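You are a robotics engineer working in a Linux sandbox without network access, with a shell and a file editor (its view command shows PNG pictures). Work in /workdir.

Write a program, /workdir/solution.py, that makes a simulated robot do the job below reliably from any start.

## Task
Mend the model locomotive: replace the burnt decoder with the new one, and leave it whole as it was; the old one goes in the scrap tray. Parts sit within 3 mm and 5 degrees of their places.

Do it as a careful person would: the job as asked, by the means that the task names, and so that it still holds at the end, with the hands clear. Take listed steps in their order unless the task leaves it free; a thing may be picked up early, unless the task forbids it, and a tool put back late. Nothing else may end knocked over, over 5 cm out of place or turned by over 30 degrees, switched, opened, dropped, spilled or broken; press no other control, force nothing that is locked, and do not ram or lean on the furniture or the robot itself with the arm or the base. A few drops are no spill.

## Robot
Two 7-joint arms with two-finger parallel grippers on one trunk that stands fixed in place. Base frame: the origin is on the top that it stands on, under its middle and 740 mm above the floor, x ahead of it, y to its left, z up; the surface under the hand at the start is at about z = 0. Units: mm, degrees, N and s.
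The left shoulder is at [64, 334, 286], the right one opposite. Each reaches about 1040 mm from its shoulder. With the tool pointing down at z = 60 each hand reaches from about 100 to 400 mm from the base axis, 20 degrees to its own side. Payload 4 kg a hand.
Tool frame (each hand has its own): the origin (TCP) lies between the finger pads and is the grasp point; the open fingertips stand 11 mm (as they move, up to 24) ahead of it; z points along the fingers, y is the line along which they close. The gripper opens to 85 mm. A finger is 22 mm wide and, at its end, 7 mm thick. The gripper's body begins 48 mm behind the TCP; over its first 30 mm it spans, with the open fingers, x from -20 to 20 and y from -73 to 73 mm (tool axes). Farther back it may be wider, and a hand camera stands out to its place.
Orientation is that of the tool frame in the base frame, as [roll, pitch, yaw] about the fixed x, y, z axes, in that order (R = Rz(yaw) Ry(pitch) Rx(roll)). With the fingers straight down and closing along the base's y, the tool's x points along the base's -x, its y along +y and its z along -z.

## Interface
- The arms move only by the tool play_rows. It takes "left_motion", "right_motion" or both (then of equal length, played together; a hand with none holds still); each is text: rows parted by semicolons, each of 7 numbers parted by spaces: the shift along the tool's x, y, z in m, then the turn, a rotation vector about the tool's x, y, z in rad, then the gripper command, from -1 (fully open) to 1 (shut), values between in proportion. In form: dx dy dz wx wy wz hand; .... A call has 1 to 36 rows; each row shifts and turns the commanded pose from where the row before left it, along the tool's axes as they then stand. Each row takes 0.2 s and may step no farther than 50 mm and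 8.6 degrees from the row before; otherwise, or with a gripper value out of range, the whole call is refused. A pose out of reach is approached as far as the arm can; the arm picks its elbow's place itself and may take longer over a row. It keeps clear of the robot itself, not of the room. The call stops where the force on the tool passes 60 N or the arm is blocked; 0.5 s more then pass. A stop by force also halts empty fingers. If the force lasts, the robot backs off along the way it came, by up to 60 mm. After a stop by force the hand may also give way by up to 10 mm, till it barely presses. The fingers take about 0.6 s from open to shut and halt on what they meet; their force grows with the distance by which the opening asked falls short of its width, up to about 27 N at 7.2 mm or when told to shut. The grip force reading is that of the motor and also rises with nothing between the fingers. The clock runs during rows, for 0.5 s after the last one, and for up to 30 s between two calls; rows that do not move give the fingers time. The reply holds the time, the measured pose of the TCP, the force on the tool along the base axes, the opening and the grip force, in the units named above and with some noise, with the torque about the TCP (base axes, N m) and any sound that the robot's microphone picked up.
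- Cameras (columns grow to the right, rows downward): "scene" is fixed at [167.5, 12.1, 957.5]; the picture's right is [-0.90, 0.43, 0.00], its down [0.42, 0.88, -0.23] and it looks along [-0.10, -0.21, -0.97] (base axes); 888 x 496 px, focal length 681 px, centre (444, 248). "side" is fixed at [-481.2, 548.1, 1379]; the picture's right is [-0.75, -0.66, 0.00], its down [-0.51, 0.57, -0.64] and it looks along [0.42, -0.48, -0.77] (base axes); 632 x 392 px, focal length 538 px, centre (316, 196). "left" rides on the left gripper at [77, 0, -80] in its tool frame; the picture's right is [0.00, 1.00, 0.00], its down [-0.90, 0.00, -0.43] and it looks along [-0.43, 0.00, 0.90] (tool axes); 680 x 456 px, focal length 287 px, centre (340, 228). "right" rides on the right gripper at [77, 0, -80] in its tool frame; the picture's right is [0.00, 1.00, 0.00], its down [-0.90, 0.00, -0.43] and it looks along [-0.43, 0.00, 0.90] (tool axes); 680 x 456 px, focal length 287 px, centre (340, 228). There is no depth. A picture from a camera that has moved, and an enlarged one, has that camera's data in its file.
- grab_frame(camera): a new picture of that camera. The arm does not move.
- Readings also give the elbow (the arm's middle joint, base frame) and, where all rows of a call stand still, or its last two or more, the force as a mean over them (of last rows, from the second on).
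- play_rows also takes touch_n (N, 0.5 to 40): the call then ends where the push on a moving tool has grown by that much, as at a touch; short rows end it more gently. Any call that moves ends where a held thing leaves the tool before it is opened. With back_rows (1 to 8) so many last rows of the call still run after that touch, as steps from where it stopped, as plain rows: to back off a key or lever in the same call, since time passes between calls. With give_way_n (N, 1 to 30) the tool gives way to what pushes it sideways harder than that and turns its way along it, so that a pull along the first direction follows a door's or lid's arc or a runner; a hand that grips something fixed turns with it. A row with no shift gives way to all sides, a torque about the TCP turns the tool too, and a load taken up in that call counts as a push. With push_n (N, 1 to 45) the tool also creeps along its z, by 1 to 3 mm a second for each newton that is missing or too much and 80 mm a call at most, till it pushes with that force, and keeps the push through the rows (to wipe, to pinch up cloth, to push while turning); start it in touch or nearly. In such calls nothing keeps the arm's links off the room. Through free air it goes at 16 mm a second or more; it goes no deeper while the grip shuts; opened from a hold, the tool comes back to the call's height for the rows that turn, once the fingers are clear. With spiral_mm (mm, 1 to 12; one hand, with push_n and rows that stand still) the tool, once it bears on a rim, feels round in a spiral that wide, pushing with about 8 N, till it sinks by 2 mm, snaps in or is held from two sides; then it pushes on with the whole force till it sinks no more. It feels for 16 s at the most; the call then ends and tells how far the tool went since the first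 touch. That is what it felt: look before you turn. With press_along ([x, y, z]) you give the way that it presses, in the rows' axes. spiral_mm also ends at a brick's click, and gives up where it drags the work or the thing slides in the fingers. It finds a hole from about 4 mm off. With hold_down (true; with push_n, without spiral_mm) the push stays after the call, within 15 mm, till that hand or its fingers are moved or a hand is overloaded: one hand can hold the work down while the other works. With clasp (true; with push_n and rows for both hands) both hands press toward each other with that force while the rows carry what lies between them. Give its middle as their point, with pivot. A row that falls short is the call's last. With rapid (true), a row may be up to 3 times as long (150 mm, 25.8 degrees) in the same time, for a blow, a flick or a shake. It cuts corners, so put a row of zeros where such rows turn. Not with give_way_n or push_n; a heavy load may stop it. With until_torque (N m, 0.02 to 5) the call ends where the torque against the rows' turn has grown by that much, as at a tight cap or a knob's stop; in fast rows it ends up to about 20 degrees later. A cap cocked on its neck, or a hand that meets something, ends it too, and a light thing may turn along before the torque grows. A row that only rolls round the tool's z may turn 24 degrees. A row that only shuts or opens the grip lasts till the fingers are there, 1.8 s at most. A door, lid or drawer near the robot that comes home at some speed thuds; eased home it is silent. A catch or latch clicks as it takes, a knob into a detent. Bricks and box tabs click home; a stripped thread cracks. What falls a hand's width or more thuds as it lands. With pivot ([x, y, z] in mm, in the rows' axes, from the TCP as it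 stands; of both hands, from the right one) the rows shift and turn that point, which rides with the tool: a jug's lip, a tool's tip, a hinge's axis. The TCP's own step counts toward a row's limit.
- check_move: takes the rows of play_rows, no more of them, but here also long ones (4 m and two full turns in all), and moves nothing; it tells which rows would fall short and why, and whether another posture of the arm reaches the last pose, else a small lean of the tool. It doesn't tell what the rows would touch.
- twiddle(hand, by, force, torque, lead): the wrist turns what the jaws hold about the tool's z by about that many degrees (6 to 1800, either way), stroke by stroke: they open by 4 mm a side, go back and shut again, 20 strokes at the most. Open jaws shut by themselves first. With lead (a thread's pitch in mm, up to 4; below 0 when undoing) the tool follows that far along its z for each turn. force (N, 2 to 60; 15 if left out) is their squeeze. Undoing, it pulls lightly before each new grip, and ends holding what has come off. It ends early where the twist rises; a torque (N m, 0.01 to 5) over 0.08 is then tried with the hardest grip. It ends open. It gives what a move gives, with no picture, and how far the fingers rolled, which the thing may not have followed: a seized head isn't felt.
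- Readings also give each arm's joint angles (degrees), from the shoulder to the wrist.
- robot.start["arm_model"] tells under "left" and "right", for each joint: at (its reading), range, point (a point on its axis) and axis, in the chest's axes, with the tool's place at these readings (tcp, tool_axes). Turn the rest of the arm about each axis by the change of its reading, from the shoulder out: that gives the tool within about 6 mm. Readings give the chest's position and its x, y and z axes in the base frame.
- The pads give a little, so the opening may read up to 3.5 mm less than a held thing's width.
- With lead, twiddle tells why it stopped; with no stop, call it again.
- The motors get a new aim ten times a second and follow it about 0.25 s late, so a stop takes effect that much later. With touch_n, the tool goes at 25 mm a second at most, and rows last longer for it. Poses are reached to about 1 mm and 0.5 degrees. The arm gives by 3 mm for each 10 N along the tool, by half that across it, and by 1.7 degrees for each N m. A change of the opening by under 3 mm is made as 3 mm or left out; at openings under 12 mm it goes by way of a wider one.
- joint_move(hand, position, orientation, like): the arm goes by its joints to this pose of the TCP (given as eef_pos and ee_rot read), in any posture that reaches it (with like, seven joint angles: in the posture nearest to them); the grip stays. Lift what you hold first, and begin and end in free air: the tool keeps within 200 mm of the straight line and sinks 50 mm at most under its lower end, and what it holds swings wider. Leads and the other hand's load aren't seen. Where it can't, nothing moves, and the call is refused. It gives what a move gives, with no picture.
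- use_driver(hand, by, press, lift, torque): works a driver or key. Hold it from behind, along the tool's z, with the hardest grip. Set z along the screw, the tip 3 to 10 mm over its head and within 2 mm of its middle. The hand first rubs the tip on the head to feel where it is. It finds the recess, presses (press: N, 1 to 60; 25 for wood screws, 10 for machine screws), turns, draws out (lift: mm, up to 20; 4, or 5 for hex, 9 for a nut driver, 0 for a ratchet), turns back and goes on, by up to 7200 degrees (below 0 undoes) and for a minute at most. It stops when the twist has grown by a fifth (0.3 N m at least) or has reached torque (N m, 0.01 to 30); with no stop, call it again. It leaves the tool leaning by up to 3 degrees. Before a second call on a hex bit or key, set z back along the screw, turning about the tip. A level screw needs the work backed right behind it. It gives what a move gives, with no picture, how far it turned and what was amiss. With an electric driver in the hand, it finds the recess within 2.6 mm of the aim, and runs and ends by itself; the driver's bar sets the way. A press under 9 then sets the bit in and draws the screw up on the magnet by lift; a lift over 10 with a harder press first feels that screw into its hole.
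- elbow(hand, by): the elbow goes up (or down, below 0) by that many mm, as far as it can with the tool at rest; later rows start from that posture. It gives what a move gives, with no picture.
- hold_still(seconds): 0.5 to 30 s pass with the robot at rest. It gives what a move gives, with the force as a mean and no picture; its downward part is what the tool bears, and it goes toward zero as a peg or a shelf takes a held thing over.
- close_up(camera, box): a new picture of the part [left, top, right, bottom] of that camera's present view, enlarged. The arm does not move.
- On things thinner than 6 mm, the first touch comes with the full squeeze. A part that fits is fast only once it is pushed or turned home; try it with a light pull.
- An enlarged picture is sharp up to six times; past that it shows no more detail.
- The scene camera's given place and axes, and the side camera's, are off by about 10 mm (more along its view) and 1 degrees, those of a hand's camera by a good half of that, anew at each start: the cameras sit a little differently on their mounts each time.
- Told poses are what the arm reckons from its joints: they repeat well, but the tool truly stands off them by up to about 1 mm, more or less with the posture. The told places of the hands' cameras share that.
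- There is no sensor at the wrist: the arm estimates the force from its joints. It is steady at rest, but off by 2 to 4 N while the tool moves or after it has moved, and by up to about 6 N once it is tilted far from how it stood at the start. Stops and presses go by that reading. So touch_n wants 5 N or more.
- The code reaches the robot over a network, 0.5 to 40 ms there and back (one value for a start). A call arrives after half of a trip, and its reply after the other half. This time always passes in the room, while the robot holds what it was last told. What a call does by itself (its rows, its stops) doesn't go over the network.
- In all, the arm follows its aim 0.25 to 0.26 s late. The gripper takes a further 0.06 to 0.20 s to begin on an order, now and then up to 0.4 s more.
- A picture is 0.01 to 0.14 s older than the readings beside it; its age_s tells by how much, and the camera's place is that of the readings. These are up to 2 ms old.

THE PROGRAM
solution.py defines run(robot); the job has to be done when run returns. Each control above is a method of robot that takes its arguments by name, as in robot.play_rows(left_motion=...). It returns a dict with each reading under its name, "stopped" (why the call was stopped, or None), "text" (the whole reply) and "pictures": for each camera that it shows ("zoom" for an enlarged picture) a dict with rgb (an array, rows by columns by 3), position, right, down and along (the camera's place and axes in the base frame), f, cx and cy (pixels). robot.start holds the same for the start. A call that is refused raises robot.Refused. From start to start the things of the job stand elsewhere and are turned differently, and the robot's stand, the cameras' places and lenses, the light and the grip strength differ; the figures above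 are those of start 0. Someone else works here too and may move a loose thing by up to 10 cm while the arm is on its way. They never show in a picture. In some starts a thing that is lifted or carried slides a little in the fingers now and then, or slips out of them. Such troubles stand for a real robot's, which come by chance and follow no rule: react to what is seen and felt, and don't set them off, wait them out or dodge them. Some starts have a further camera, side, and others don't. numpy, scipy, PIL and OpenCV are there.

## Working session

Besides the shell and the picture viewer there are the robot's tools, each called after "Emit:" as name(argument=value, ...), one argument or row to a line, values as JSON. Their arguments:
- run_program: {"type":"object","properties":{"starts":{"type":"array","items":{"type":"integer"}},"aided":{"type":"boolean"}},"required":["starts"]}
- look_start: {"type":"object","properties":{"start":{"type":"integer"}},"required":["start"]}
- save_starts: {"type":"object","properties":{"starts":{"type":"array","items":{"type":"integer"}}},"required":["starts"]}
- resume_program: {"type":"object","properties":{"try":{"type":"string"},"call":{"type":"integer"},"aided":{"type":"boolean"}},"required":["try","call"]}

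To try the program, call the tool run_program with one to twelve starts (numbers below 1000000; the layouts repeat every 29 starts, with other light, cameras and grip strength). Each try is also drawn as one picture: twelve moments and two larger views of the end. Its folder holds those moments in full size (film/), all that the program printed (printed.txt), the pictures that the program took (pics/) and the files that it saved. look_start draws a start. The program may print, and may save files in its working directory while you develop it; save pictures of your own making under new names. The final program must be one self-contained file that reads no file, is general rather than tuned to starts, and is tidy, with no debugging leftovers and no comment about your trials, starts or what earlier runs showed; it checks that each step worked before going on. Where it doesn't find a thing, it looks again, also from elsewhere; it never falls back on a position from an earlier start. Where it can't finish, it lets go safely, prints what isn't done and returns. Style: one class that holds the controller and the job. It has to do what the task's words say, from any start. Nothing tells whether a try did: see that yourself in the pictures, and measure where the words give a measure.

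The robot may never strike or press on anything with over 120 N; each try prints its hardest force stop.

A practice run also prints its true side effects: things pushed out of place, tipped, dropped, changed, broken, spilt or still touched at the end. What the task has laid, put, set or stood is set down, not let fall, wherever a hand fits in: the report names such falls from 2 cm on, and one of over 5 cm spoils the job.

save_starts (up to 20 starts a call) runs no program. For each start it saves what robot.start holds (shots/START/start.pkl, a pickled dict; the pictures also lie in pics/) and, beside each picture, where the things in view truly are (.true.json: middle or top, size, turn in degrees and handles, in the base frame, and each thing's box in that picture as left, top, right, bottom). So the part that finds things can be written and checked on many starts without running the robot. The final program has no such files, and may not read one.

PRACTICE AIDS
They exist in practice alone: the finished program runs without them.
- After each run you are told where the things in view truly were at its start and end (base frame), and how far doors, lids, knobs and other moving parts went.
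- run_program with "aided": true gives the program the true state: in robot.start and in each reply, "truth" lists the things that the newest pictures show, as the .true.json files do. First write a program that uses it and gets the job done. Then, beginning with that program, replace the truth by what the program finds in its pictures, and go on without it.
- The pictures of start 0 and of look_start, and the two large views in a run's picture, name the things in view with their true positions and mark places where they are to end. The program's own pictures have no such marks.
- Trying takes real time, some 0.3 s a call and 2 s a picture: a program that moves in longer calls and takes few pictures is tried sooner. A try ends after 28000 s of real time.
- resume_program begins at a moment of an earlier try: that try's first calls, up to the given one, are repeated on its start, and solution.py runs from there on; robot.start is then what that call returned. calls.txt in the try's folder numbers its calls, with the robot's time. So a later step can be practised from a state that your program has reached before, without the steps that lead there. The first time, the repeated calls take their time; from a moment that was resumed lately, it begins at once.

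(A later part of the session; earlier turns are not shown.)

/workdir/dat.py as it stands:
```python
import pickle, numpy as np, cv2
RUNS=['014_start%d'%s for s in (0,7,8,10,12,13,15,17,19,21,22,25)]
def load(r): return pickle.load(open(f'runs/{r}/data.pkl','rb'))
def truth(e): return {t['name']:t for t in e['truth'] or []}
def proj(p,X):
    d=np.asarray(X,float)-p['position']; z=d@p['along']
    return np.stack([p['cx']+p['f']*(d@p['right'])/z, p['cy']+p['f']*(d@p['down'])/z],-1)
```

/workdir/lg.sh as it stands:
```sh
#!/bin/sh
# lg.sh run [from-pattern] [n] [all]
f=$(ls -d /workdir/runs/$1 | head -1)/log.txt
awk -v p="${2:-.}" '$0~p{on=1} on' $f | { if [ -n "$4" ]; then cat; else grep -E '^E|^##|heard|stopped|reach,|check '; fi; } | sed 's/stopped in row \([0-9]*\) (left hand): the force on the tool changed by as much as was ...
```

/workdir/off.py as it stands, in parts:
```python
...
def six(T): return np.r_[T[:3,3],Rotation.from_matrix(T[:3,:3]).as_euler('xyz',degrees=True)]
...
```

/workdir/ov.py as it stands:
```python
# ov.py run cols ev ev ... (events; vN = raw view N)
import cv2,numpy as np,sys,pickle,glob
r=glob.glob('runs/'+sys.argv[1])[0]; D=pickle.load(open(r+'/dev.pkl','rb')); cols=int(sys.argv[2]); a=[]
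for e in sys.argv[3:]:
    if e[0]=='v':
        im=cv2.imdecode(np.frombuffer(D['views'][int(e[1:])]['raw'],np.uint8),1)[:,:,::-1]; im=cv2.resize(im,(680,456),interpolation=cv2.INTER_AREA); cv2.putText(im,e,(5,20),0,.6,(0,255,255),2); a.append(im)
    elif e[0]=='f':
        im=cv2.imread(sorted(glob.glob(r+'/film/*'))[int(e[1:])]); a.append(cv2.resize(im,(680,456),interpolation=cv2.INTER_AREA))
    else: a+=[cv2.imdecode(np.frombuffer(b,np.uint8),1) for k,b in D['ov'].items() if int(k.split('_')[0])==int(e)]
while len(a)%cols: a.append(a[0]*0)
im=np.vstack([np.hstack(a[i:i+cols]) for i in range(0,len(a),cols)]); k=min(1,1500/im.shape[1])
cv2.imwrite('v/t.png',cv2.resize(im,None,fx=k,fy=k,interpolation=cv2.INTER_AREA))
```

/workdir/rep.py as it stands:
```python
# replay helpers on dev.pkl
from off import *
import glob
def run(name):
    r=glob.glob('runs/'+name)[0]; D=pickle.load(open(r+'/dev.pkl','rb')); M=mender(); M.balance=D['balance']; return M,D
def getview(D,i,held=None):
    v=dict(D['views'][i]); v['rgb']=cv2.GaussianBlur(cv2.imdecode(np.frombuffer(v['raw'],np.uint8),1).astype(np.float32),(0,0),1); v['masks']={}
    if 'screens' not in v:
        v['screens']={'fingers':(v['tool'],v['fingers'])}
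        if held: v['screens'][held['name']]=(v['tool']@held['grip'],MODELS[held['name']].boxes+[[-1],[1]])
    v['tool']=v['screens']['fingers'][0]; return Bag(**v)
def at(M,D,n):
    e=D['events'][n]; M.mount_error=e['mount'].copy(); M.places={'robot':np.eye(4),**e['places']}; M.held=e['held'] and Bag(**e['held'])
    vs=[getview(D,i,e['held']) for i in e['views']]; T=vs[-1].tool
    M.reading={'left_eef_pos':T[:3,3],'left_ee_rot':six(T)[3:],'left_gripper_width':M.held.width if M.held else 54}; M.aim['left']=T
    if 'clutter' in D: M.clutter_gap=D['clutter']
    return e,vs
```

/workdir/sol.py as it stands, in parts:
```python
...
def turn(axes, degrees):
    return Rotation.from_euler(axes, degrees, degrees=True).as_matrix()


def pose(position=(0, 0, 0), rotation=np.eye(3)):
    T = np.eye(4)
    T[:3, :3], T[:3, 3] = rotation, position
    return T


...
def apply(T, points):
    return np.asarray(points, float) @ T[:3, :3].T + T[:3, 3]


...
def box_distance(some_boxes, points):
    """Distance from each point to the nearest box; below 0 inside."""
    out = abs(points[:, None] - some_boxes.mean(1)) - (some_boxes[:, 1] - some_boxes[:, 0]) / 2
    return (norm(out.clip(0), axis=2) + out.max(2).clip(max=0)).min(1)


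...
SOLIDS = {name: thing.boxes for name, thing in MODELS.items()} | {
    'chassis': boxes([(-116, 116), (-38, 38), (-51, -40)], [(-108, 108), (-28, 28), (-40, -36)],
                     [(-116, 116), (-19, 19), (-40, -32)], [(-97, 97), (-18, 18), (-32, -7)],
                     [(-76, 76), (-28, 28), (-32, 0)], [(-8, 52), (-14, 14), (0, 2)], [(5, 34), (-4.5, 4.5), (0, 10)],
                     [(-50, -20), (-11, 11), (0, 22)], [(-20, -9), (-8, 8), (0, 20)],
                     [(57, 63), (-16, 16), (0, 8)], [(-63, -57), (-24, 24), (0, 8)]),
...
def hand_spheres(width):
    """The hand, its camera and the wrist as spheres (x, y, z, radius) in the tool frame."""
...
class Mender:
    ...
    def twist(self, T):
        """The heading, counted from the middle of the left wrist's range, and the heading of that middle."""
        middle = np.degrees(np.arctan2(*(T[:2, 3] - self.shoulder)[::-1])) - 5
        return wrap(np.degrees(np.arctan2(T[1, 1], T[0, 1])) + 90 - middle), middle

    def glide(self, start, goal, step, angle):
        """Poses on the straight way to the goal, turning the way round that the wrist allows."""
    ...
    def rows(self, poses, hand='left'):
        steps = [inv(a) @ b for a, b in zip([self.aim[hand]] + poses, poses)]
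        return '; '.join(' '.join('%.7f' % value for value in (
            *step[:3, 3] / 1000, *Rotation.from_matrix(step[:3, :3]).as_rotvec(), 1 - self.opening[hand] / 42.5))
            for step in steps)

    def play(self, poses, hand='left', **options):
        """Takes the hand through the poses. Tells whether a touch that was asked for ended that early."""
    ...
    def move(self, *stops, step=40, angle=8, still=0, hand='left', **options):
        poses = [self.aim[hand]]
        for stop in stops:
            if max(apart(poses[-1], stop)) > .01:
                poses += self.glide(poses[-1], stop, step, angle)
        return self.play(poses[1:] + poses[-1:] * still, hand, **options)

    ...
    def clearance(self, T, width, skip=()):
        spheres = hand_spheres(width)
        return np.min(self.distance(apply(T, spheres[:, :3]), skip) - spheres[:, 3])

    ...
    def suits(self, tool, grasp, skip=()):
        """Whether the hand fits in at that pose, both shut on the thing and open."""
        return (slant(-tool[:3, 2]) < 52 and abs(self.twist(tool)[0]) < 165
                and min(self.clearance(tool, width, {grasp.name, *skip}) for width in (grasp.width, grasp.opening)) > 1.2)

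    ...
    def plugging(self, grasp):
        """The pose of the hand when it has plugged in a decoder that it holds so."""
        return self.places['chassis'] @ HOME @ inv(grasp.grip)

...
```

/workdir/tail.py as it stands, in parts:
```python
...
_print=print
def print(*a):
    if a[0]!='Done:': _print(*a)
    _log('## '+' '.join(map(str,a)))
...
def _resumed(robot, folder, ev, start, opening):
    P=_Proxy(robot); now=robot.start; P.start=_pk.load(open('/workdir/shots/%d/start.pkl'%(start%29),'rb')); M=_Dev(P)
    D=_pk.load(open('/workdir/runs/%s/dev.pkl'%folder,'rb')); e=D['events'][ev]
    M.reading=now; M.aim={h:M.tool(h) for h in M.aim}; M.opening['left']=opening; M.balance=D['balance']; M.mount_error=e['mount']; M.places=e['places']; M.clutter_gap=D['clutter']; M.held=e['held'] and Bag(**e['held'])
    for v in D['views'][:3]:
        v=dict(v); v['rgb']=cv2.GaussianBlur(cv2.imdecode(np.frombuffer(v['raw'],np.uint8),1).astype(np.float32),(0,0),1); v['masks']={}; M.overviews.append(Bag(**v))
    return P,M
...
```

```bash
cd /workdir && cat off.py; cat > t14.py <<'E'
from rep import *
import sys
for name,ev in (('020_start13',23),('020_start13',28),('020_start13',35)):
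    M,D=run(name); e,vs=at(M,D,ev)
    T=M.plugging(M.held); print(name,ev,six(T).round(1),M.held.width,M.held.opening,'twist',M.twist(T)[0],'suits',M.suits(T,M.held))
    for w in (M.held.width,M.held.opening):
        sp=hand_spheres(w); pts=apply(T,sp[:,:3])
        for n,p in M.places.items():
            g=box_distance(SOLIDS[n],apply(inv(p),pts))-sp[:,3]; print('  ',w,n,g.min().round(1),sp[g.argmin()].round(1), six(p).round(0))
        print('   all',M.clearance(T,w))
E
python t14.py
```

```text
# offline harness on the collected pictures
import sys, time, pickle, numpy as np, cv2
from dat import load, truth, RUNS
from sol import *
def six(T): return np.r_[T[:3,3],Rotation.from_matrix(T[:3,:3]).as_euler('xyz',degrees=True)]
def fmt(v,n=1): return '['+' '.join(('%.'+str(n)+'f')%x for x in v)+']'
START=pickle.load(open('shots/0/start.pkl','rb'))
def mender(): return Mender(Bag(start=START,Refused=ValueError))
def V(M,e): M.reading=e['o']; M.aim['left']=M.tool(); return M.view(e['pic'])
def draw(M,thing,T,view,reach=.6,label='',crop=True):
    im=np.ascontiguousarray(view.rgb[:,:,::-1].clip(0,255).astype(np.uint8)); m=M.match_edges(thing,T,view,reach)
    local=inv(M.camera(view))@T; allp=project(view,local,thing.corners)[0]; k=1;o=np.zeros(2)
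    if crop:
        lo,hi=allp.min(0).clip(0,view.size),allp.max(0).clip(0,view.size); c=(lo+hi)/2; k=max(1,min(4,(view.size/(hi-lo+60)).min())); o=c-view.size/k/2
    im=cv2.warpAffine(im,np.array([[k,0,-o[0]*k],[0,k,-o[1]*k]],float),(680,456),flags=cv2.INTER_CUBIC)
    P=lambda u:tuple(int(round(a*8)) for a in np.clip((u-o)*k,-3000,3000))
    for b in allp.reshape(-1,8,2):
        for i in range(8):
            for j in (1,2,4):
                if not i&j: cv2.line(im,P(b[i]),P(b[i|j]),(0,255,0),1,cv2.LINE_AA,3)
    if m:
        for p in m.pixels: cv2.circle(im,P(p),9,(255,0,255),-1,cv2.LINE_AA,3)
    cv2.putText(im,label,(5,20),0,.6,(0,255,255),2); return im
def sheet(a,cols=3,name='v/t.png',k=1):
    a=list(a)
    while len(a)%cols: a.append(a[0]*0)
    cv2.imwrite(name,cv2.resize(np.vstack([np.hstack(a[i:i+cols]) for i in range(0,len(a),cols)]),None,fx=k,fy=k,interpolation=cv2.INTER_AREA))
020_start13 23 [ 180.5 -239.4   87.3 -178.8    3.7   -1.8] 30 42 twist 81.16588613856231 suits False
   30 robot 56.8 [  0.   0. -98.  50.] [0. 0. 0. 0. 0. 0.]
   30 leaflet 95.8 [ 77.   0. -85.  30.] [ 318. -270.    0.    0.   27.   -3.]
   30 chassis 2.3 [ 3.7 15.  23.2  0. ] [ 179. -220.   51.   -0.   -0.  -90.]
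   30 pad 140.7 [-11.  -22.5  23.2   0. ] [160. -56.   0.   0.   0.  92.]
   30 tray 83.0 [-11.  -22.5  23.2   0. ] [  75. -129.    0.    0.    0.   99.]
   30 shell 128.5 [  7.  -41.  -28.8  10. ] [256. -37.   0.   0.   0. -75.]
   30 burnt decoder 123.5 [-11.  -22.5  23.2   0. ] [  75. -130.   15.   -0.    0. -141.]
   all 2.291104365846719
   42 robot 56.8 [  0.   0. -98.  50.] [0. 0. 0. 0. 0. 0.]
   42 leaflet 95.8 [ 77.   0. -85.  30.] [ 318. -270.    0.    0.   27.   -3.]
   42 chassis -0.5 [ -7.3 -28.5  21.8   0. ] [ 179. -220.   51.   -0.   -0.  -90.]
   42 pad 135.8 [-11.  -28.5  21.8   0. ] [160. -56.   0.   0.   0.  92.]
   42 tray 80.5 [-11.  -28.5  21.8   0. ] [  75. -129.    0.    0.    0.   99.]
   42 shell 125.2 [  7.  -47.  -30.2  10. ] [256. -37.   0.   0.   0. -75.]
   42 burnt decoder 120.0 [-11.  -28.5  21.8   0. ] [  75. -130.   15.   -0.    0. -141.]
   all -0.5381272430131219
020_start13 28 [ 177.7 -239.2   89.6 -179.9    0.4   89. ] 18 30 twist 172.3097351800547 suits False
   18 robot 44.2 [ -7.  -56.3 -67.5  14. ] [0. 0. 0. 0. 0. 0.]
   18 leaflet 131.8 [ -7.   48.6 -50.   14. ] [ 318. -270.    0.    0.   27.   -3.]
   18 chassis 5.5 [-11.    9.   23.8   0. ] [ 179. -220.   51.   -0.   -0.  -90.]
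   18 pad 149.2 [ 77.   0. -85.  30.] [160. -56.   0.   0.   0.  92.]
   18 tray 87.2 [ 11.  -16.5  23.8   0. ] [  75. -129.    0.    0.    0.   99.]
   18 shell 135.9 [ 77.   0. -85.  30.] [256. -37.   0.   0.   0. -75.]
   18 burnt decoder 128.1 [ 11.  -16.5  23.8   0. ] [  75. -130.   15.   -0.    0. -141.]
   all 5.5393874506179595
   30 robot 43.6 [ -7.  -57.1 -70.5  14. ] [0. 0. 0. 0. 0. 0.]
   30 leaflet 129.7 [ -7.  51. -50.  14.] [ 318. -270.    0.    0.   27.   -3.]
   30 chassis 10.6 [-11.   15.   23.2   0. ] [ 179. -220.   51.   -0.   -0.  -90.]
   30 pad 149.2 [ 77.   0. -85.  30.] [160. -56.   0.   0.   0.  92.]
   30 tray 84.8 [ 11.  -22.5  23.2   0. ] [  75. -129.    0.    0.    0.   99.]
   30 shell 135.9 [ 77.   0. -85.  30.] [256. -37.   0.   0.   0. -75.]
   30 burnt decoder 124.7 [ 11.  -22.5  23.2   0. ] [  75. -130.   15.   -0.    0. -141.]
   all 10.572100179399525
020_start13 35 [ 178.3 -239.2   86.5 -179.4    0.9   90. ] 18 30 twist 173.2248035689605 suits False
   18 robot 44.9 [ -7.  -56.3 -67.5  14. ] [0. 0. 0. 0. 0. 0.]
   18 leaflet 129.2 [ -7.   48.6 -50.   14. ] [ 318. -270.    0.    0.   27.   -3.]
   18 chassis 3.9 [11.   9.  23.8  0. ] [ 179. -220.   51.   -0.   -0.  -90.]
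   18 pad 145.4 [ 77.   0. -85.  30.] [160. -56.   0.   0.   0.  92.]
   18 tray 86.1 [ 11.  -16.5  23.8   0. ] [  75. -129.    0.    0.    0.   99.]
   18 shell 132.5 [ 77.   0. -85.  30.] [256. -37.   0.   0.   0. -75.]
   18 burnt decoder 127.6 [ 11.  -16.5  23.8   0. ] [  75. -130.   15.   -0.    0. -141.]
   all 3.8868982541349113
   30 robot 44.4 [ -7.  -57.1 -70.5  14. ] [0. 0. 0. 0. 0. 0.]
   30 leaflet 127.1 [ -7.  51. -50.  14.] [ 318. -270.    0.    0.   27.   -3.]
   30 chassis 9.8 [11.  15.  23.2  0. ] [ 179. -220.   51.   -0.   -0.  -90.]
   30 pad 145.4 [ 77.   0. -85.  30.] [160. -56.   0.   0.   0.  92.]
   30 tray 83.7 [ 11.  -22.5  23.2   0. ] [  75. -129.    0.    0.    0.   99.]
   30 shell 132.5 [ 77.   0. -85.  30.] [256. -37.   0.   0.   0. -75.]
   30 burnt decoder 124.2 [ 11.  -22.5  23.2   0. ] [  75. -130.   15.   -0.    0. -141.]
   all 9.801749718054568
```

```bash
cd /workdir && for s in 6 16 19; do echo == $s; ./lg.sh 020_start$s 'Done: putting the burnt' 16; done
```

```text
== 6
== 16
## Done: putting the burnt in the scrap tray
E20 search new [135.7 -8.4 8.5 40.8 -0.3 -115.1] v[19, 20] like 0.80 cpu 4 tr[134, -8, 8] y-116.0 t41
 81   check row 7, 8 (row 7: joint 4 at its end (1 is at the shoulder); short by 48.0 mm and 36.0 degrees
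## pick new w30 tool [131 -6 29 180 -11 -25]
E21 track new [135.8 -8.5 8.3 40.4 -0.3 -115.4] v[21] share 0.85 tr[134, -8, 8] y-116.0 t41
E22 track new [135.8 -8.4 8.1 40.2 -0.2 -115.4] v[22] share 0.78 tr[134, -8, 8] y-116.0 t41
E23 grip new [136.2 -8.1 39.3 44.0 -0.2 -115.3] v[23] in hand [2.0 0.1 20.5 33.6 -0.3 90] tr[135, -8, 40] y-115.0 t44
E24 grip new [113.1 44.2 43.9 42.0 -0.1 -120.4] v[24] in hand [2.1 0.2 20.5 33.7 -0.3 90.3] tr[112, 45, 44] y-120.0 t42
E25 search new [113.1 43.3 8.3 40.8 -0.5 -118.8] v[25, 26] like 0.85 cpu 3 tr[112, 44, 8] y-119.0 t41
112   check row 6, 7, 8 (row 6: joint 4 at its end (1 is at the shoulder); short by 10.0 mm and 12.0 degrees
## pick new w30 tool [108 46 29 179 -11 -29]
E26 track new [113.3 43.5 8.3 40.2 -0.5 -119.1] v[27] share 0.97 tr[112, 44, 8] y-119.0 t41
E27 track new [113.2 43.6 8.0 39.9 -0.5 -119.3] v[28] share 0.95 tr[112, 44, 8] y-119.0 t41
E28 grip new [111.8 43.9 36.2 39.5 -0.9 -118.6] v[29] in hand [0.3 0.2 23.4 29.7 0.1 89.1] tr[111, 44, 38] y-119.0 t41
128   check row 2, 3 (row 2: joint 4 at its end (1 is at the shoulder); short by 28.0 mm and 1.0 degrees
E29 grip new [114.4 -68.4 46.5 43.5 0.1 -120.8] v[30] in hand [1.1 -0.2 22.2 31.1 -0.1 89.8] tr[113, -68, 47] y-121.0 t43
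== 19
## Done: putting the burnt in the scrap tray
E20 search new [150.8 -94.1 15.9 1.9 1.4 57.5] v[19, 20] like 0.85 cpu 5 tr[151, -94, 15] y57.0 t0
## pick new w30 tool [152 -94 42 179 2 -33]
E21 track new [150.2 -93.6 14.8 0.9 1.1 57.3] v[21] share 0.93 tr[151, -94, 15] y57.0 t0
E22 track new [149.8 -93.5 14.2 0.8 0.6 56.9] v[22] share 0.89 tr[151, -94, 15] y57.0 t0
E23 grip new [149.7 -93.4 43.9 -2.2 0.7 56.7] v[23] in hand [0.3 -0.0 26.8 -2.9 -0.3 -89.9] tr[151, -94, 45] y57.0 t1
E24 grip new [160.5 -51.7 50.7 0.9 -0.0 87.6] v[24] in hand [0.1 -0.2 26.9 -1.9 -0.3 -90] tr[162, -52, 52] y87.0 t3
 98   t167 p7 [162.5 -52.7 47.5] [-179.6 1.8 -2.4] F[-1.2 1.0 -0.1] w30.1 T6 TOUCH row 7
E25 grip new [161.4 -52.2 21.2 -0.6 -0.1 87.3] v[25] in hand [-0.2 -0.2 26.4 -2.4 -0.2 -89.7] tr[163, -53, 22] y87.0 t2
## Setback in plugging the new in: something is in the way of the new decoder
E26 grip new [158.8 -51.3 49.5 0.3 -0.0 88.2] v[26] in hand [-0.2 -0.2 26.9 -1.9 -0.0 -89.7] tr[160, -51, 51] y88.0 t2
E27 search new [160.0 -50.9 15.1 -0.0 -0.9 88] v[27, 28] like 0.83 cpu 4 tr[160, -51, 15] y88.0 t0
## pick new w18 tool [160 -51 37 -180 1 -92]
E28 track new [160.4 -50.6 14.1 0.1 -0.5 88.4] v[29] share 0.81 tr[160, -51, 15] y88.0 t0
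E29 track new [160.3 -50.5 14.4 0.1 1.2 88.5] v[30] share 0.89 tr[160, -51, 15] y88.0 t0
E30 grip new [160.0 -50.7 44.6 0.1 1.4 88.3] v[31] in hand [-0.2 0.5 21.8 0.1 -0.3 -179.8] tr[160, -51, 45] y88.0 t0awk: fatal: cannot open file `/workdir/runs/020_start6/log.txt' for reading: No such file or directory
```

```bash
cd /workdir && ./lg.sh 020_start15 'Done: taking the shell' 45; echo; ./lg.sh 020_start7 'Done: taking the shell' 45
```

```text
## Done: taking the shell off
E12 search burnt [180.3 -240.9 63.9 -1.6 -0.9 -88.8] v[10, 11] like 0.78 cpu 5 tr[180, -240, 64] y-90.0 t0
E13 board chassis [180.8 -220.8 50.6 0.1 -0.3 -89.9] v[10, 11] share 0.93 tr[180, -220, 46] y-90.0 t0
## pick burnt w18 tool [181 -241 86 -180 -0 -90]
E14 track burnt [181.0 -240.9 64.4 0.1 0.1 -90.1] v[12] share 0.83 tr[180, -240, 64] y-90.0 t0
E15 track burnt [180.9 -241.1 64.4 0.2 -0.0 -90.1] v[13] share 0.79 tr[180, -240, 64] y-90.0 t0
 59   t103 p5 [180.5 -238.6 119.2] [-179.8 1.5 -90.2] F[0.7 -0.9 -1.1] w17.9  heard: pop
E16 grip burnt [181.5 -237.4 97.8 -0.1 1.0 -90.2] v[14] in hand [-0.6 -0.9 21.4 -0.3 0.5 -0] tr[181, -237, 98] y-90.0 t2
E17 grip burnt [71.4 -165.7 39.9 1.0 -7.0 -99.9] v[15] in hand [-0.1 -1.1 21.6 -0.6 -0.0 0.3] tr[70, -164, 40] y-100.0 t7
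E18 traycheck tray [71.6 -162.3 0.0 0.0 0.0 77.2] v[16] share 0.62 tr[70, -163, 11] y-99.0 t0
 69   t118 p9 [69.7 -166.3 36.6] [-178.2 -7.4 -99.2] F[-0.1 -0.4 1] w17.9 T6 TOUCH row 9
E19 grip burnt [70.8 -169.5 15.7 1.6 -7.8 -99.2] v[17] in hand [0.3 -1.0 21.1 -0.2 0.4 -0] tr[70, -168, 15] y-99.0 t7
E20 search burnt [71.3 -170.4 14.0 1.3 -0.1 -99.5] v[18, 19] like 0.77 cpu 4 tr[70, -169, 14] y-99.0 t0
## Done: putting the burnt in the scrap tray
E21 search new [99.1 -66.8 9.7 -0.4 0.8 88] v[20, 21] like 0.86 cpu 3 tr[98, -66, 10] y88.0 t0
## pick new w18 tool [99 -66 32 -180 -1 -92]
E22 track new [99.1 -66.8 9.7 -0.4 0.8 88] v[22] share 0.00 tr[97, -7, 10] y88.0 t0
## Setback in plugging the new in: the new decoder is not where it was
E23 search new None v[23, 24] like 0.00 cpu 0 tr[97, -7, 10] y88.0 t0
E24 search new [96.4 -9.2 9.1 1.0 4.6 88.7] v[25, 26, 27] like 0.63 cpu 5 tr[97, -7, 10] y88.0 t0
E25 search new [96.9 -7.7 10.3 0.6 -0.4 87.2] v[28, 29] like 0.58 cpu 3 tr[97, -7, 10] y88.0 t0
## pick new w30 tool [97 -8 32 -180 1 -3]
E26 track new [96.8 -7.6 9.5 1.2 -0.3 87.5] v[30] share 0.97 tr[97, -7, 10] y88.0 t0
E27 track new [96.1 -7.8 9.1 1.2 -0.1 87.7] v[31] share 0.80 tr[97, -7, 10] y88.0 t0
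E28 grip new [95.8 -7.9 39.1 -1.4 0.1 87.9] v[32] in hand [0.3 0.1 22.0 -2.8 -0.1 -90.2] tr[96, -8, 40] y88.0 t0
E29 grip new [160.7 -59.0 49.8 0.0 0.2 87.8] v[33] in hand [0.2 0.6 21.5 -2.9 -0.2 -90.2] tr[161, -58, 51] y88.0 t2
134   t226 p7 [161.9 -57.5 41.7] [-179.9 2.9 -2.4] F[-0.2 -1.7 -0.4] w30.0 T6 TOUCH row 7
E30 grip new [161.6 -57.9 20.3 -0.5 0.4 87.8] v[34] in hand [0.8 0.5 21.4 -3.4 -0.5 -90.1] tr[161, -57, 21] y88.0 t2
## Setback in plugging the new in: something is in the way of the new decoder
E31 grip new [159.7 -58.5 53.0 0.5 -0.0 88.4] v[35] in hand [0.3 0.7 21.2 -2.9 -0.4 -90.3] tr[160, -58, 54] y88.0 t2
E32 search new [160.3 -60.0 14.8 1.2 1.2 88.3] v[36, 37] like 0.82 cpu 4 tr[160, -59, 15] y88.0 t0
## pick new w18 tool [161 -59 39 179 -1 -92]
E33 track new [160.2 -59.5 14.7 1.1 1.4 88.7] v[38] share 0.84 tr[160, -59, 15] y88.0 t0
E34 track new [160.4 -59.5 14.8 0.9 1.9 88.6] v[39] share 0.88 tr[160, -59, 15] y88.0 t0
E35 grip new [161.2 -58.7 44.8 0.5 2.0 88.8] v[40] in hand [-0.6 -0.8 24.0 -0.2 0.0 179.8] tr[160, -58, 45] y88.0 t0
E36 grip new [160.2 -58.7 50.4 -0.2 0.0 88.2] v[41] in hand [-0.6 -0.7 24.1 -0.4 -0.0 179.8] tr[159, -58, 51] y88.0 t2
E37 search new [160.2 -58.9 15.2 1.3 1.5 88.5] v[42, 43] like 0.83 cpu 5 tr[159, -58, 15] y88.0 t0
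## pick new w18 tool [161 -58 40 179 -2 -92]
E38 track new [160.1 -58.6 14.8 1.3 1.6 88.7] v[44] share 0.84 tr[159, -58, 15] y88.0 t0
E39 track new [160.3 -58.4 14.7 1.0 1.9 88.7] v[45] share 0.89 tr[159, -58, 15] y88.0 t0
E40 grip new [161.1 -59.0 44.9 0.1 2.1 88.6] v[46] in hand [0.5 -1.1 24.2 -0.9 -0.1 -179.8] tr[160, -59, 45] y89.0 t0
E41 grip new [160.0 -59.0 50.3 -0.3 0.2 87.6] v[47] in hand [0.5 -1.3 24.2 -1.3 -0.0 -179.4] tr[159, -59, 51] y88.0 t2
E42 search new [159.4 -60.2 15.6 1.6 1.9 89.1] v[48, 49] like 0.81 cpu 5 tr[159, -59, 15] y89.0 t0
## pick new w18 tool [160 -60 38 178 -2 -91]
E43 track new [159.3 -59.8 14.8 1.4 1.8 89.2] v[50] share 0.82 tr[159, -59, 15] y89.0 t0

## Done: taking the shell off
E13 search burnt [180.4 -238.3 64.6 1.7 4.0 -90.5] v[11, 12] like 0.76 cpu 4 tr[180, -240, 64] y-90.0 t0
E14 board chassis [180.1 -219.0 51.3 -0.1 -0.2 -89.7] v[11, 12] share 0.82 tr[180, -220, 46] y-90.0 t0
## pick burnt w18 tool [180 -240 87 -178 4 -91]
E15 track burnt [180.5 -238.3 64.0 1.6 2.2 -90.7] v[13] share 0.73 tr[180, -240, 64] y-90.0 t0
E16 track burnt [180.4 -238.8 64.4 1.0 0.8 -89.8] v[14] share 0.70 tr[180, -240, 64] y-90.0 t0
 56   t90 p5 [180.1 -239.2 112.3] [-179.3 0.8 -90.1] F[1.2 -0.5 -0.4] w18.0  heard: pop
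E17 grip burnt [180.7 -238.9 89.9 0.5 -0.5 -90.3] v[15] in hand [-0.0 -0.3 22.4 -0.2 1.3 0.1] tr[180, -240, 90] y-90.0 t0
E18 grip burnt [66.7 -115.7 47.5 -0.4 0.1 -85.7] v[16] in hand [0.1 -0.6 22.4 -0.4 1.6 0.5] tr[66, -117, 47] y-85.0 t1
E19 traycheck tray [67.9 -115.6 0.0 0.0 0.0 4.9] v[17] share 0.62 tr[66, -117, 11] y-175.0 t0
E20 search burnt [64.6 -115.9 14.3 -0.7 0.4 -84] v[18, 19] like 0.84 cpu 4 tr[65, -117, 14] y-85.0 t0
## Done: putting the burnt in the scrap tray
E21 search new [179.1 20.7 10.9 -0.5 0.9 -150.9] v[20, 21] like 0.84 cpu 4 tr[179, 19, 10] y-151.0 t0
## pick new w18 tool [176 19 33 179 11 -151]
E22 track new [180.2 20.8 9.5 -0.5 0.1 -150.3] v[22] share 0.90 tr[179, 19, 10] y-151.0 t0
E23 track new [179.9 20.8 9.6 -0.3 -0.3 -150.4] v[23] share 0.90 tr[179, 19, 10] y-151.0 t0
E24 grip new [179.9 20.5 40.3 0.2 -0.3 -150.3] v[24] in hand [0.8 0.5 21.4 0.5 9.7 -0.2] tr[179, 19, 40] y-150.0 t0
E25 board chassis [179.6 -219.1 51.0 -0.0 -0.1 -90] v[25] share 0.53 tr[180, -223, 50] y-90.0 t7
E26 grip new [180.8 -221.3 123.9 -0.7 -0.6 -89.8] v[26] in hand [0.6 -0.3 21.2 0.3 10.0 -0.2] tr[180, -223, 124] y-90.0 t1
E27 grip new [179.4 -239.1 91.3 -0.5 -0.1 -90] v[27] in hand [1.0 -0.5 21.3 0.3 10.0 -0.4] tr[179, -240, 91] y-90.0 t0
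107   t152 p11 [179.8 -243.5 93] [179.4 9.3 -90.2] F[2.6 -2.7 -0.2] w18.0 T6 TOUCH row 6
108   t162 p3 [180.4 -240.2 86.2] [178.7 9.5 -91.5] F[0.1 -0.4 0] w18.0  the left tool went since the first touch: [0.8, 3.2, -6.8] | heard: snap | stopped in row 3 (left hand
E28 search new [178.1 -236.8 66.1 -1.1 -2.0 -90.5] v[28, 29] like 0.87 cpu 4 tr[178, -238, 65] y-91.0 t2
E29 board chassis [179.1 -217.2 52.7 -0.1 -0.7 -91.1] v[28, 29] share 0.85 tr[179, -218, 47] y-91.0 t2
## Done: plugging the new in
E30 search shell [102.5 43.4 2.7 -1.0 2.7 -104] v[30, 31] like 0.81 cpu 3 tr[103, 41, 31] y-104.0 t2
## pick shell w38 tool [102 39 31 179 -7 -104]
E31 track shell [103.1 43.1 2.1 -0.1 2.4 -104.2] v[32] share 0.99 tr[103, 41, 31] y-104.0 t2
E32 track shell [103.3 43.3 2.3 -0.2 2.2 -104.2] v[33] share 0.97 tr[103, 41, 31] y-104.0 t2
E33 grip shell [103.8 43.2 31.1 -0.3 1.7 -104] v[34] in hand [-7.7 -0.0 26.8 -0.3 -9.4 -0.3] tr[104, 41, 60] y-104.0 t2
E34 board chassis [179.1 -217.7 50.5 0.0 -0.1 -91.1] v[35] share 0.99 tr[179, -218, 47] y-91.0 t2
E35 grip shell [181.7 -145.2 111.4 0.5 -1.1 -91.4] v[36] in hand [-7.6 -0.1 27.1 -0.2 -9.1 -0.4] tr[181, -146, 141] y-92.0 t1
E36 grip shell [178.6 -217.9 80.1 0.6 -0.1 -91.5] v[37] in hand [-7.2 -0.3 26.8 0.0 -9.3 -0.2] tr[178, -219, 109] y-92.0 t1
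143   t209 p13 [178.5 -220.6 81.3] [-179.8 -9.7 -91.4] F[1.9 0.1 0.6] w38.0 T6 TOUCH row 13
144   t212 p14 [178.9 -220.6 79.4] [179.7 -10.3 -91.5] F[0.2 7.1 17.7] w38.0 T30 heard: snap
E37 search shell [179.0 -217.6 52.0 0.3 -1.3 -91.2] v[38, 39] like 0.92 cpu 1 tr[179, -217, 80] y-91.0 t2
## Done: putting the shell back on
```

```bash
cd /workdir && ./lg.sh 020_start7 'pick burnt' 22 all | cut -c1-200; python - <<'E'
import pickle
for s in (7,15,13,16,19,10,14):
    D=pickle.load(open('/workdir/runs/020_start%d/dev.pkl'%s,'rb')); last=None
    print('==',s)
    for i,v in enumerate(D['views']):
        t=v['truth'].get('locomotive chassis')
        if t:
            k=(tuple(t['centre']),t['yaw'],t['tilt'])
            if k!=last: print('  v%d call %d'%(i,v['call']),k); last=k
E
```

```text
## pick burnt w18 tool [180 -240 87 -178 4 -91]
 44   t77 p1 [180.1 -240.3 163.2] [179.9 0.3 -15] F[1.7 -0.1 -0.7] w30.0  
 45   t80 p13 [178.7 -238.9 109] [-178.8 4.1 -90.7] F[1.1 0.1 1.2] w30.0  
E15 track burnt [180.5 -238.3 64.0 1.6 2.2 -90.7] v[13] share 0.73 tr[180, -240, 64] y-90.0 t0
 47   t81 p2 [178.6 -238.6 109.1] [-178.5 2.5 -90.6] F[0.6 -1.0 0] w30.0  
 48   t82 p2 [178.7 -238.7 109.2] [-178.5 2.5 -90.6] F[0.6 -1.1 0] w30.0  
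 49   t83 p2 [179.6 -238.9 110.3] [-178.5 2.5 -90.6] F[0.6 -1.0 -0.6] w30.0  
 50   t85 p8 [179.8 -238.7 85.5] [-178.5 2.5 -90.6] F[1.6 -0.9 -0.7] w30.0 T7 
E16 track burnt [180.4 -238.8 64.4 1.0 0.8 -89.8] v[14] share 0.70 tr[180, -240, 64] y-90.0 t0
 52   t86 p3 [179.1 -237.9 84.6] [-179.3 0.8 -90.1] F[-0.8 -0.8 -1.8] w30.0  
 53   t87 p2 [180.2 -238.3 85.7] [-179.3 0.8 -90.1] F[-0.3 -0.9 -1.9] w30.0  
 54   t88 p2 [180.0 -239.3 86.6] [-179.3 0.8 -90.1] F[-1.4 0.3 -1.5] w30.0  
 55   t89 p1 [179.8 -239.3 86.5] [-179.3 0.8 -90.2] F[-2.0 0.6 -1.6] w18.0  
 56   t90 p5 [180.1 -239.2 112.3] [-179.3 0.8 -90.1] F[1.2 -0.5 -0.4] w18.0  heard: pop
E17 grip burnt [180.7 -238.9 89.9 0.5 -0.5 -90.3] v[15] in hand [-0.0 -0.3 22.4 -0.2 1.3 0.1] tr[180, -240, 90] y-90.0 t0
 59   t96 p13 [66.2 -116.3 69.9] [-180.0 1.7 -85.2] F[0.5 -1.7 -0.5] w18.0  
E18 grip burnt [66.7 -115.7 47.5 -0.4 0.1 -85.7] v[16] in hand [0.1 -0.6 22.4 -0.4 1.6 0.5] tr[66, -117, 47] y-85.0 t1
E19 traycheck tray [67.9 -115.6 0.0 0.0 0.0 4.9] v[17] share 0.62 tr[66, -117, 11] y-175.0 t0
 62   t100 p2 [65.3 -116.7 64.2] [-180.0 1.7 -84.7] F[0.1 -1.1 0.5] w18.0  
 63   t100 p2 [66.4 -117.8 66.5] [-180.0 1.7 -84.7] F[-0.2 -0.9 -0.5] w18.0  
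 64   t103 p8 [65.7 -116.3 38.8] [179.9 1.7 -84.7] F[1.5 0.1 -0.6] w18.0 T6 
 65   t104 p5 [64.9 -116.9 36.7] [-180.0 1.6 -84.7] F[1.3 1.0 3.6] w18.0 T6 
== 7
  v0 call 5 ((180.0, -220.0, 46.0), -90.0, 0)
  v15 call 57 ((180.0, -223.0, 50.0), -90.0, 7)
  v28 call 115 ((179.0, -218.0, 47.0), -91.0, 2)
  v38 call 149 ((179.0, -219.0, 47.0), -91.0, 2)
== 15
  v0 call 5 ((180.0, -220.0, 46.0), -90.0, 0)
  v14 call 60 ((181.0, -221.0, 49.0), -90.0, 7)
== 13
  v0 call 5 ((180.0, -220.0, 46.0), -90.0, 0)
  v14 call 58 ((179.0, -220.0, 46.0), -90.0, 0)
== 16
  v0 call 5 ((180.0, -220.0, 46.0), -90.0, 0)
  v14 call 55 ((180.0, -219.0, 46.0), -90.0, 0)
== 19
  v0 call 5 ((180.0, -220.0, 46.0), -90.0, 0)
  v8 call 26 ((179.0, -220.0, 46.0), -90.0, 0)
== 10
  v0 call 5 ((180.0, -220.0, 46.0), -90.0, 0)
== 14
  v0 call 5 ((180.0, -220.0, 46.0), -90.0, 0)
  v8 call 26 ((179.0, -220.0, 46.0), -90.0, 0)
```

```bash
cd /workdir && python ov.py 020_start7 2 v14 v15 25 28 && ls runs/020_start6 runs/020_start7
```

```text
runs/020_start6:
calls.txt
film
film.png
pics
printed.txt
solution.py

runs/020_start7:
calls.txt
dev.pkl
film
film.png
log.txt
pics
printed.txt
solution.py
```

View /workdir/v/t.png

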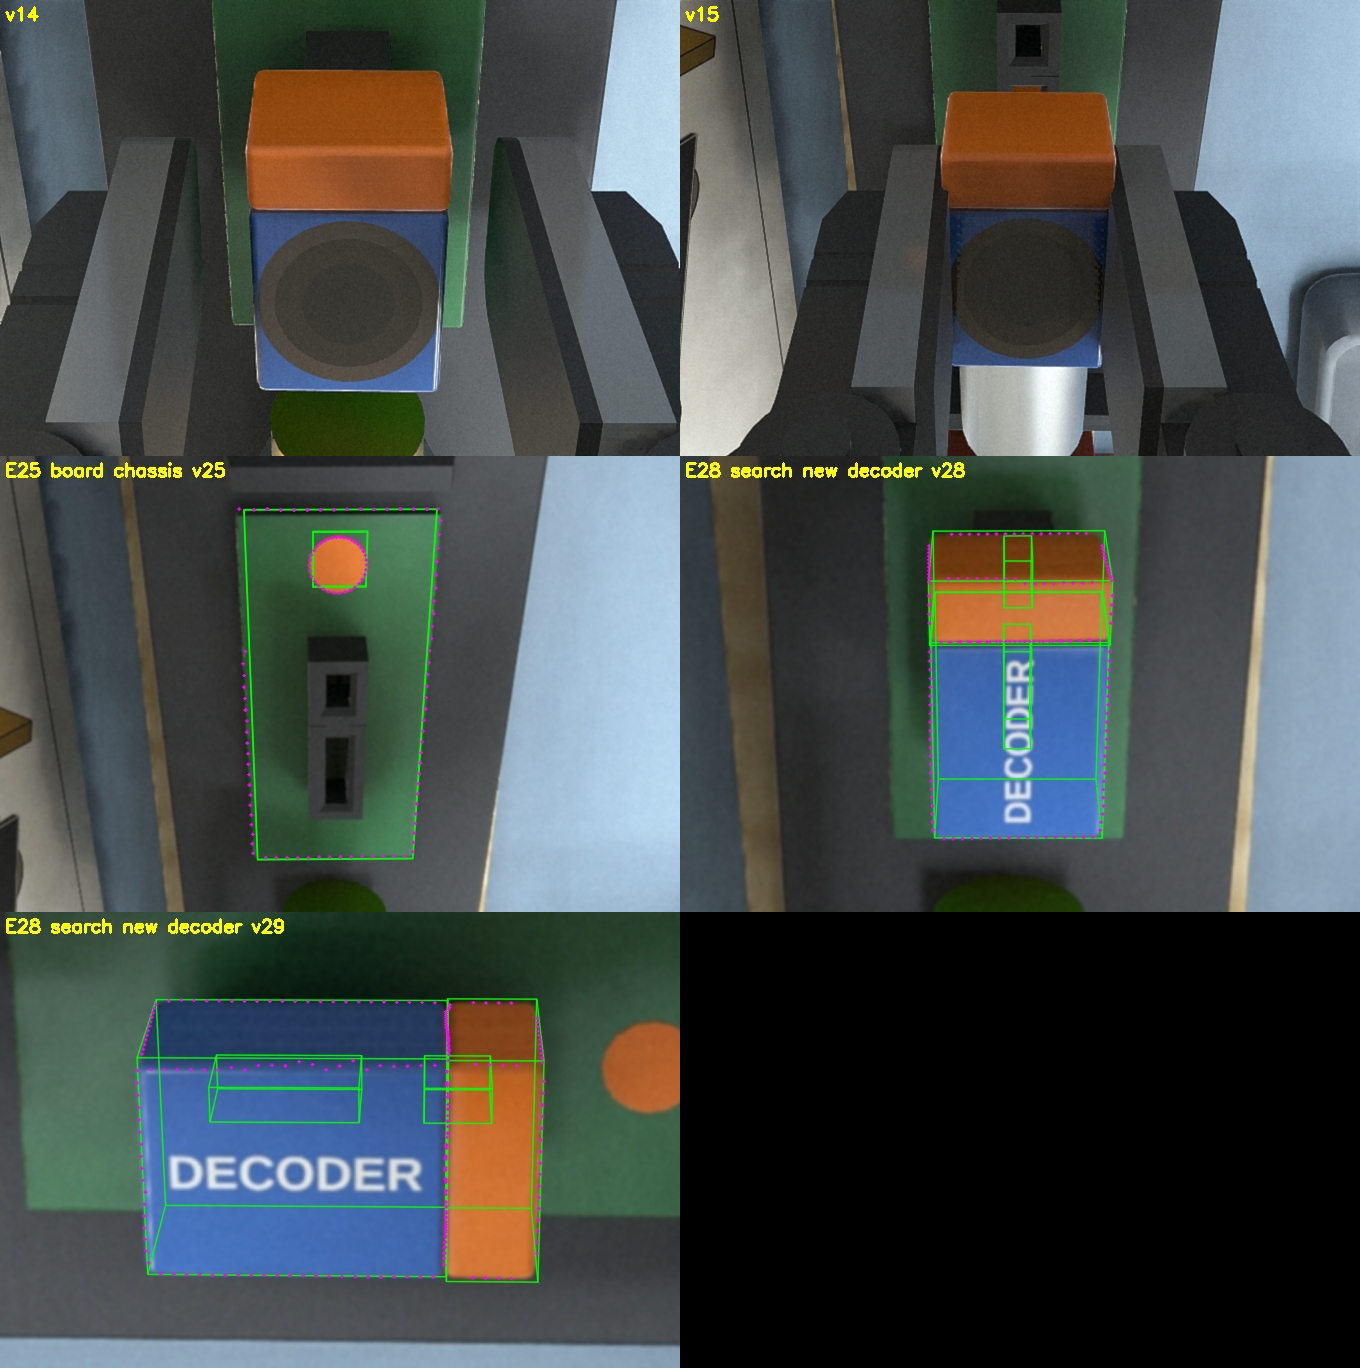

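```bash
cd /workdir && ./lg.sh 020_start15 'pick burnt' 18 all | cut -c1-150; for r in runs/014_* runs/019_* runs/020_*; do [ -f $r/log.txt ] && { echo == $r; awk '/pick burnt|track burnt/{on=1} on&&/w1[78]\.[0-9]/{n++; if(n<=4) print}' $r/log.txt | cut -c1-120; }; done
```

```text
## pick burnt w18 tool [181 -241 86 -180 -0 -90]
 45   t83 p1 [180.4 -242.8 164.8] [-180.0 -0.1 15] F[0.5 -0.4 -0.6] w29.2  
 46   t88 p16 [180.5 -240.5 110] [-179.7 -0.2 -89.8] F[-0.2 -0.2 1] w29.2  
E14 track burnt [181.0 -240.9 64.4 0.1 0.1 -90.1] v[12] share 0.83 tr[180, -240, 64] y-90.0 t0
 48   t89 p2 [180.1 -240.9 110.3] [-180.0 -0.1 -90.2] F[0.3 0.0 0.8] w29.2  
 49   t90 p2 [180.6 -239.6 109.8] [-180.0 -0.1 -90.2] F[0.3 -0.8 -0.5] w29.2  
 50   t91 p2 [181.1 -241.0 111.1] [-180.0 -0.1 -90.2] F[-1.2 -0.7 0.3] w29.2  
 51   t93 p8 [181.2 -241.2 86.4] [-179.9 0.0 -90.2] F[0.0 -1.0 -0.4] w29.2 T7 
E15 track burnt [180.9 -241.1 64.4 0.2 -0.0 -90.1] v[13] share 0.79 tr[180, -240, 64] y-90.0 t0
 53   t94 p2 [180.3 -240.7 86.7] [-179.9 -0.1 -90.2] F[-0.7 -0.7 0] w29.2  
 54   t95 p2 [180.4 -240.5 85.6] [-180.0 -0.1 -90.2] F[-0.1 -0.2 -0.4] w29.2  
 55   t96 p2 [181.1 -241.2 85.3] [-180.0 -0.1 -90.2] F[0.1 -0.9 -0.7] w29.2  
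 56   t97 p1 [180.6 -241.3 85.4] [-180.0 -0.1 -90.2] F[-1.9 -1.3 -0.6] w17.9  
 57   t99 p6 [180.6 -241.7 85.4] [-179.8 1.4 -90.2] F[-0.5 -2.3 -0.7] w17.9  
 58   t102 p12 [181.1 -241.0 92.6] [-179.9 1.5 -90.1] F[-0.4 0.2 -3.8] w17.9  
 59   t103 p5 [180.5 -238.6 119.2] [-179.8 1.5 -90.2] F[0.7 -0.9 -1.1] w17.9  heard: pop
E16 grip burnt [181.5 -237.4 97.8 -0.1 1.0 -90.2] v[14] in hand [-0.6 -0.9 21.4 -0.3 0.5 -0] tr[181, -237, 98] y-90.0 t2
 62   t110 p19 [70.2 -162.9 61.3] [-178.5 -7.1 -99.6] F[0.5 -0.9 -0.5] w17.9  
== runs/019_start0
 53   t88 p1 [179.8 -239.8 87.0] [-179.9 -0.2 -90.0] F[1.6 0.5 0.6] w17.9  
 54   t90 p7 [179.8 -243.9 88.0] [-179.8 8.6 -90.0] F[2.5 0.4 2.3] w17.9  
 55   t93 p12 [179.6 -245.0 95.0] [-179.9 8.8 -90.0] F[1.3 1.4 -0.2] w17.9  heard: pop
 56   t94 p5 [179.7 -245.4 119.5] [-179.9 8.8 -90.0] F[1.6 -0.7 0.3] w17.9  
== runs/019_start13
 52   t89 p1 [179.1 -239.2 86.8] [-179.6 0.0 -89.9] F[1.3 0.1 1.2] w18.0  
 53   t90 p7 [178.9 -244.1 88.2] [-179.6 9.1 -89.9] F[3.0 0.3 1.8] w18.0  
 54   t94 p12 [179.1 -244.9 95.6] [-179.9 9.2 -90.1] F[-0.8 1.1 0.5] w18.0  heard: pop
 55   t96 p5 [177.9 -245.2 119.8] [-179.8 9.2 -90.1] F[-1.0 0.8 -0.6] w18.0  
== runs/019_start16
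 75   t94 p1 [181.4 -241.9 86.3] [179.8 0.1 -89.6] F[-1.6 -0.4 1.2] w18.0  
 76   t96 p7 [181.8 -246.3 87.5] [179.8 9.0 -89.6] F[-3.0 -0.1 2.7] w18.0  
 77   t99 p12 [183.4 -246.9 94.3] [179.9 9.3 -89.4] F[0.0 2.1 1.3] w18.0  heard: pop
 78   t101 p5 [183.1 -247.4 119.8] [179.9 9.3 -89.5] F[1.1 0.4 2.2] w18.0  
== runs/019_start6
 68   t91 p1 [180.3 -240.2 86.3] [180.0 -0.2 -89.8] F[0.2 -0.4 3.0] w17.9  
 69   t93 p7 [180.5 -244.2 87.6] [179.9 8.8 -89.9] F[0.7 2.2 4.6] w17.9  
 70   t96 p12 [180.8 -245.4 94.6] [179.9 8.9 -89.9] F[1.0 -0.2 1.9] w17.9  heard: pop
 71   t98 p5 [180.7 -245.3 119.5] [179.9 8.9 -89.9] F[0.8 0.2 -0.5] w17.9  
== runs/020_start10
 52   t95 p1 [180.3 -240.1 85.9] [179.7 -0.2 -89.8] F[-3.6 -1.4 1.3] w18.1  
 53   t97 p7 [180.6 -244.1 87.2] [179.7 9.0 -89.7] F[-5.3 -1.0 2.5] w18.1  
 54   t100 p12 [180.5 -245.9 94.5] [179.8 9.0 -89.5] F[-2.3 -0.7 1.1] w18.1  heard: pop
 55   t102 p5 [181.7 -245.2 119.4] [179.9 9.1 -89.4] F[-0.8 -0.4 0.1] w18.1  
== runs/020_start13
 54   t93 p1 [179.3 -240.5 85.6] [179.9 -0.1 -90.0] F[0.6 0.1 0.9] w18.0  
 55   t95 p7 [179.2 -244.6 86.8] [-179.9 8.8 -90.1] F[1.2 0.5 2.4] w18.0  
 56   t98 p12 [179.1 -245.4 94.3] [-179.9 8.9 -90.1] F[1.4 0.7 0.4] w18.0  heard: pop
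 57   t99 p5 [178.7 -245.6 119.0] [179.9 9.0 -90.2] F[-1.3 0.4 0.0] w18.0  
== runs/020_start14
 51   t88 p1 [179.0 -241.1 86.3] [-179.7 0.2 -89.9] F[1.9 -0.3 -0.6] w17.9  
 52   t90 p7 [179.0 -244.9 87.3] [-179.9 9.1 -89.7] F[0.9 -2.3 1.0] w17.9  
 53   t93 p12 [177.9 -246.1 94.5] [180.0 9.4 -89.8] F[1.9 0.5 -1.0] w17.9  heard: pop
 54   t94 p5 [178.9 -246.5 119.0] [180.0 9.4 -89.7] F[0.6 -0.2 -1.3] w17.9  
== runs/020_start15
 56   t97 p1 [180.6 -241.3 85.4] [-180.0 -0.1 -90.2] F[-1.9 -1.3 -0.6] w17.9  
 57   t99 p6 [180.6 -241.7 85.4] [-179.8 1.4 -90.2] F[-0.5 -2.3 -0.7] w17.9  
 58   t102 p12 [181.1 -241.0 92.6] [-179.9 1.5 -90.1] F[-0.4 0.2 -3.8] w17.9  
 59   t103 p5 [180.5 -238.6 119.2] [-179.8 1.5 -90.2] F[0.7 -0.9 -1.1] w17.9  heard: pop
== runs/020_start16
 51   t91 p1 [181.4 -241.6 86.5] [179.8 0.3 -89.4] F[1.6 0.8 -0.6] w18.0  
 52   t93 p7 [181.3 -245.7 87.5] [179.8 9.2 -89.3] F[1.0 2.0 3.3] w18.0  
 53   t96 p12 [181.3 -246.9 94.3] [179.8 9.3 -89.2] F[0.5 2.4 1.2] w18.0  heard: pop
 54   t97 p5 [181.8 -246.8 119.3] [179.8 9.3 -89.2] F[1.3 0.6 -0.1] w18.0  
== runs/020_start19
 50   t90 p1 [179.3 -240.6 86.2] [180.0 0.2 -90.0] F[1.6 0.2 -0.9] w18.0  
 51   t92 p7 [179.1 -244.8 87.4] [-179.8 8.7 -89.9] F[2.6 1.6 1.7] w18.0  
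 52   t95 p12 [179.1 -246.5 94.2] [180.0 9.3 -89.9] F[-0.1 0.9 -1.1] w18.0  heard: pop
 53   t97 p5 [179.2 -246.2 119.1] [180.0 9.3 -89.9] F[-0.9 0.5 -2.2] w18.0  
== runs/020_start7
 55   t89 p1 [179.8 -239.3 86.5] [-179.3 0.8 -90.2] F[-2.0 0.6 -1.6] w18.0  
 56   t90 p5 [180.1 -239.2 112.3] [-179.3 0.8 -90.1] F[1.2 -0.5 -0.4] w18.0  heard: pop
 59   t96 p13 [66.2 -116.3 69.9] [-180.0 1.7 -85.2] F[0.5 -1.7 -0.5] w18.0  
 62   t100 p2 [65.3 -116.7 64.2] [-180.0 1.7 -84.7] F[0.1 -1.1 0.5] w18.0  
```

```bash
cd /workdir && sed -n 54,62p runs/020_start15/calls.txt | cut -c1-900; grep -n '^ 57 \|^ 58 ' runs/020_start15/log.txt; cat runs/020_start6/printed.txt | tail
```

```text
54 95.1 s play_rows
55 96.0 s play_rows
56 96.9 s play_rows
57 98.7 s play_rows
58 101.6 s play_rows
59 103.1 s play_rows
60 103.1 s close_up
61 105.5 s check_move
62 109.9 s play_rows
59: 57   t99 p6 [180.6 -241.7 85.4] [-179.8 1.4 -90.2] F[-0.5 -2.3 -0.7] w17.9  
60: 58   t102 p12 [181.1 -241.0 92.6] [-179.9 1.5 -90.1] F[-0.4 0.2 -3.8] w17.9  
Setback in plugging the new decoder in: the new decoder is not where it was
Setback in plugging the new decoder in: the new decoder could not be turned the right way up
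Setback in plugging the new decoder in: the new decoder could not be turned the right way up
```

```bash
cd /workdir && cat > x3.py <<'E'

def run(robot):
    P,M=_resumed(robot,'020_start15',15,15,0)
    _print(robot.start['text'])
    pivot=pose([0,0,26]); goal=M.aim['left']@pivot@pose(rotation=turn('y',-9))@inv(pivot)
    poses=M.glide(M.aim['left'],goal,40,1.5001); _print(M.rows(poses))
    M.play(poses); _print(M.reading['text'])
    M.move(M.aim['left'],still=3); _print(M.reading['text'])
E
cat sol.py tail.py x3.py > solution.py
```

```text
(no output)
```

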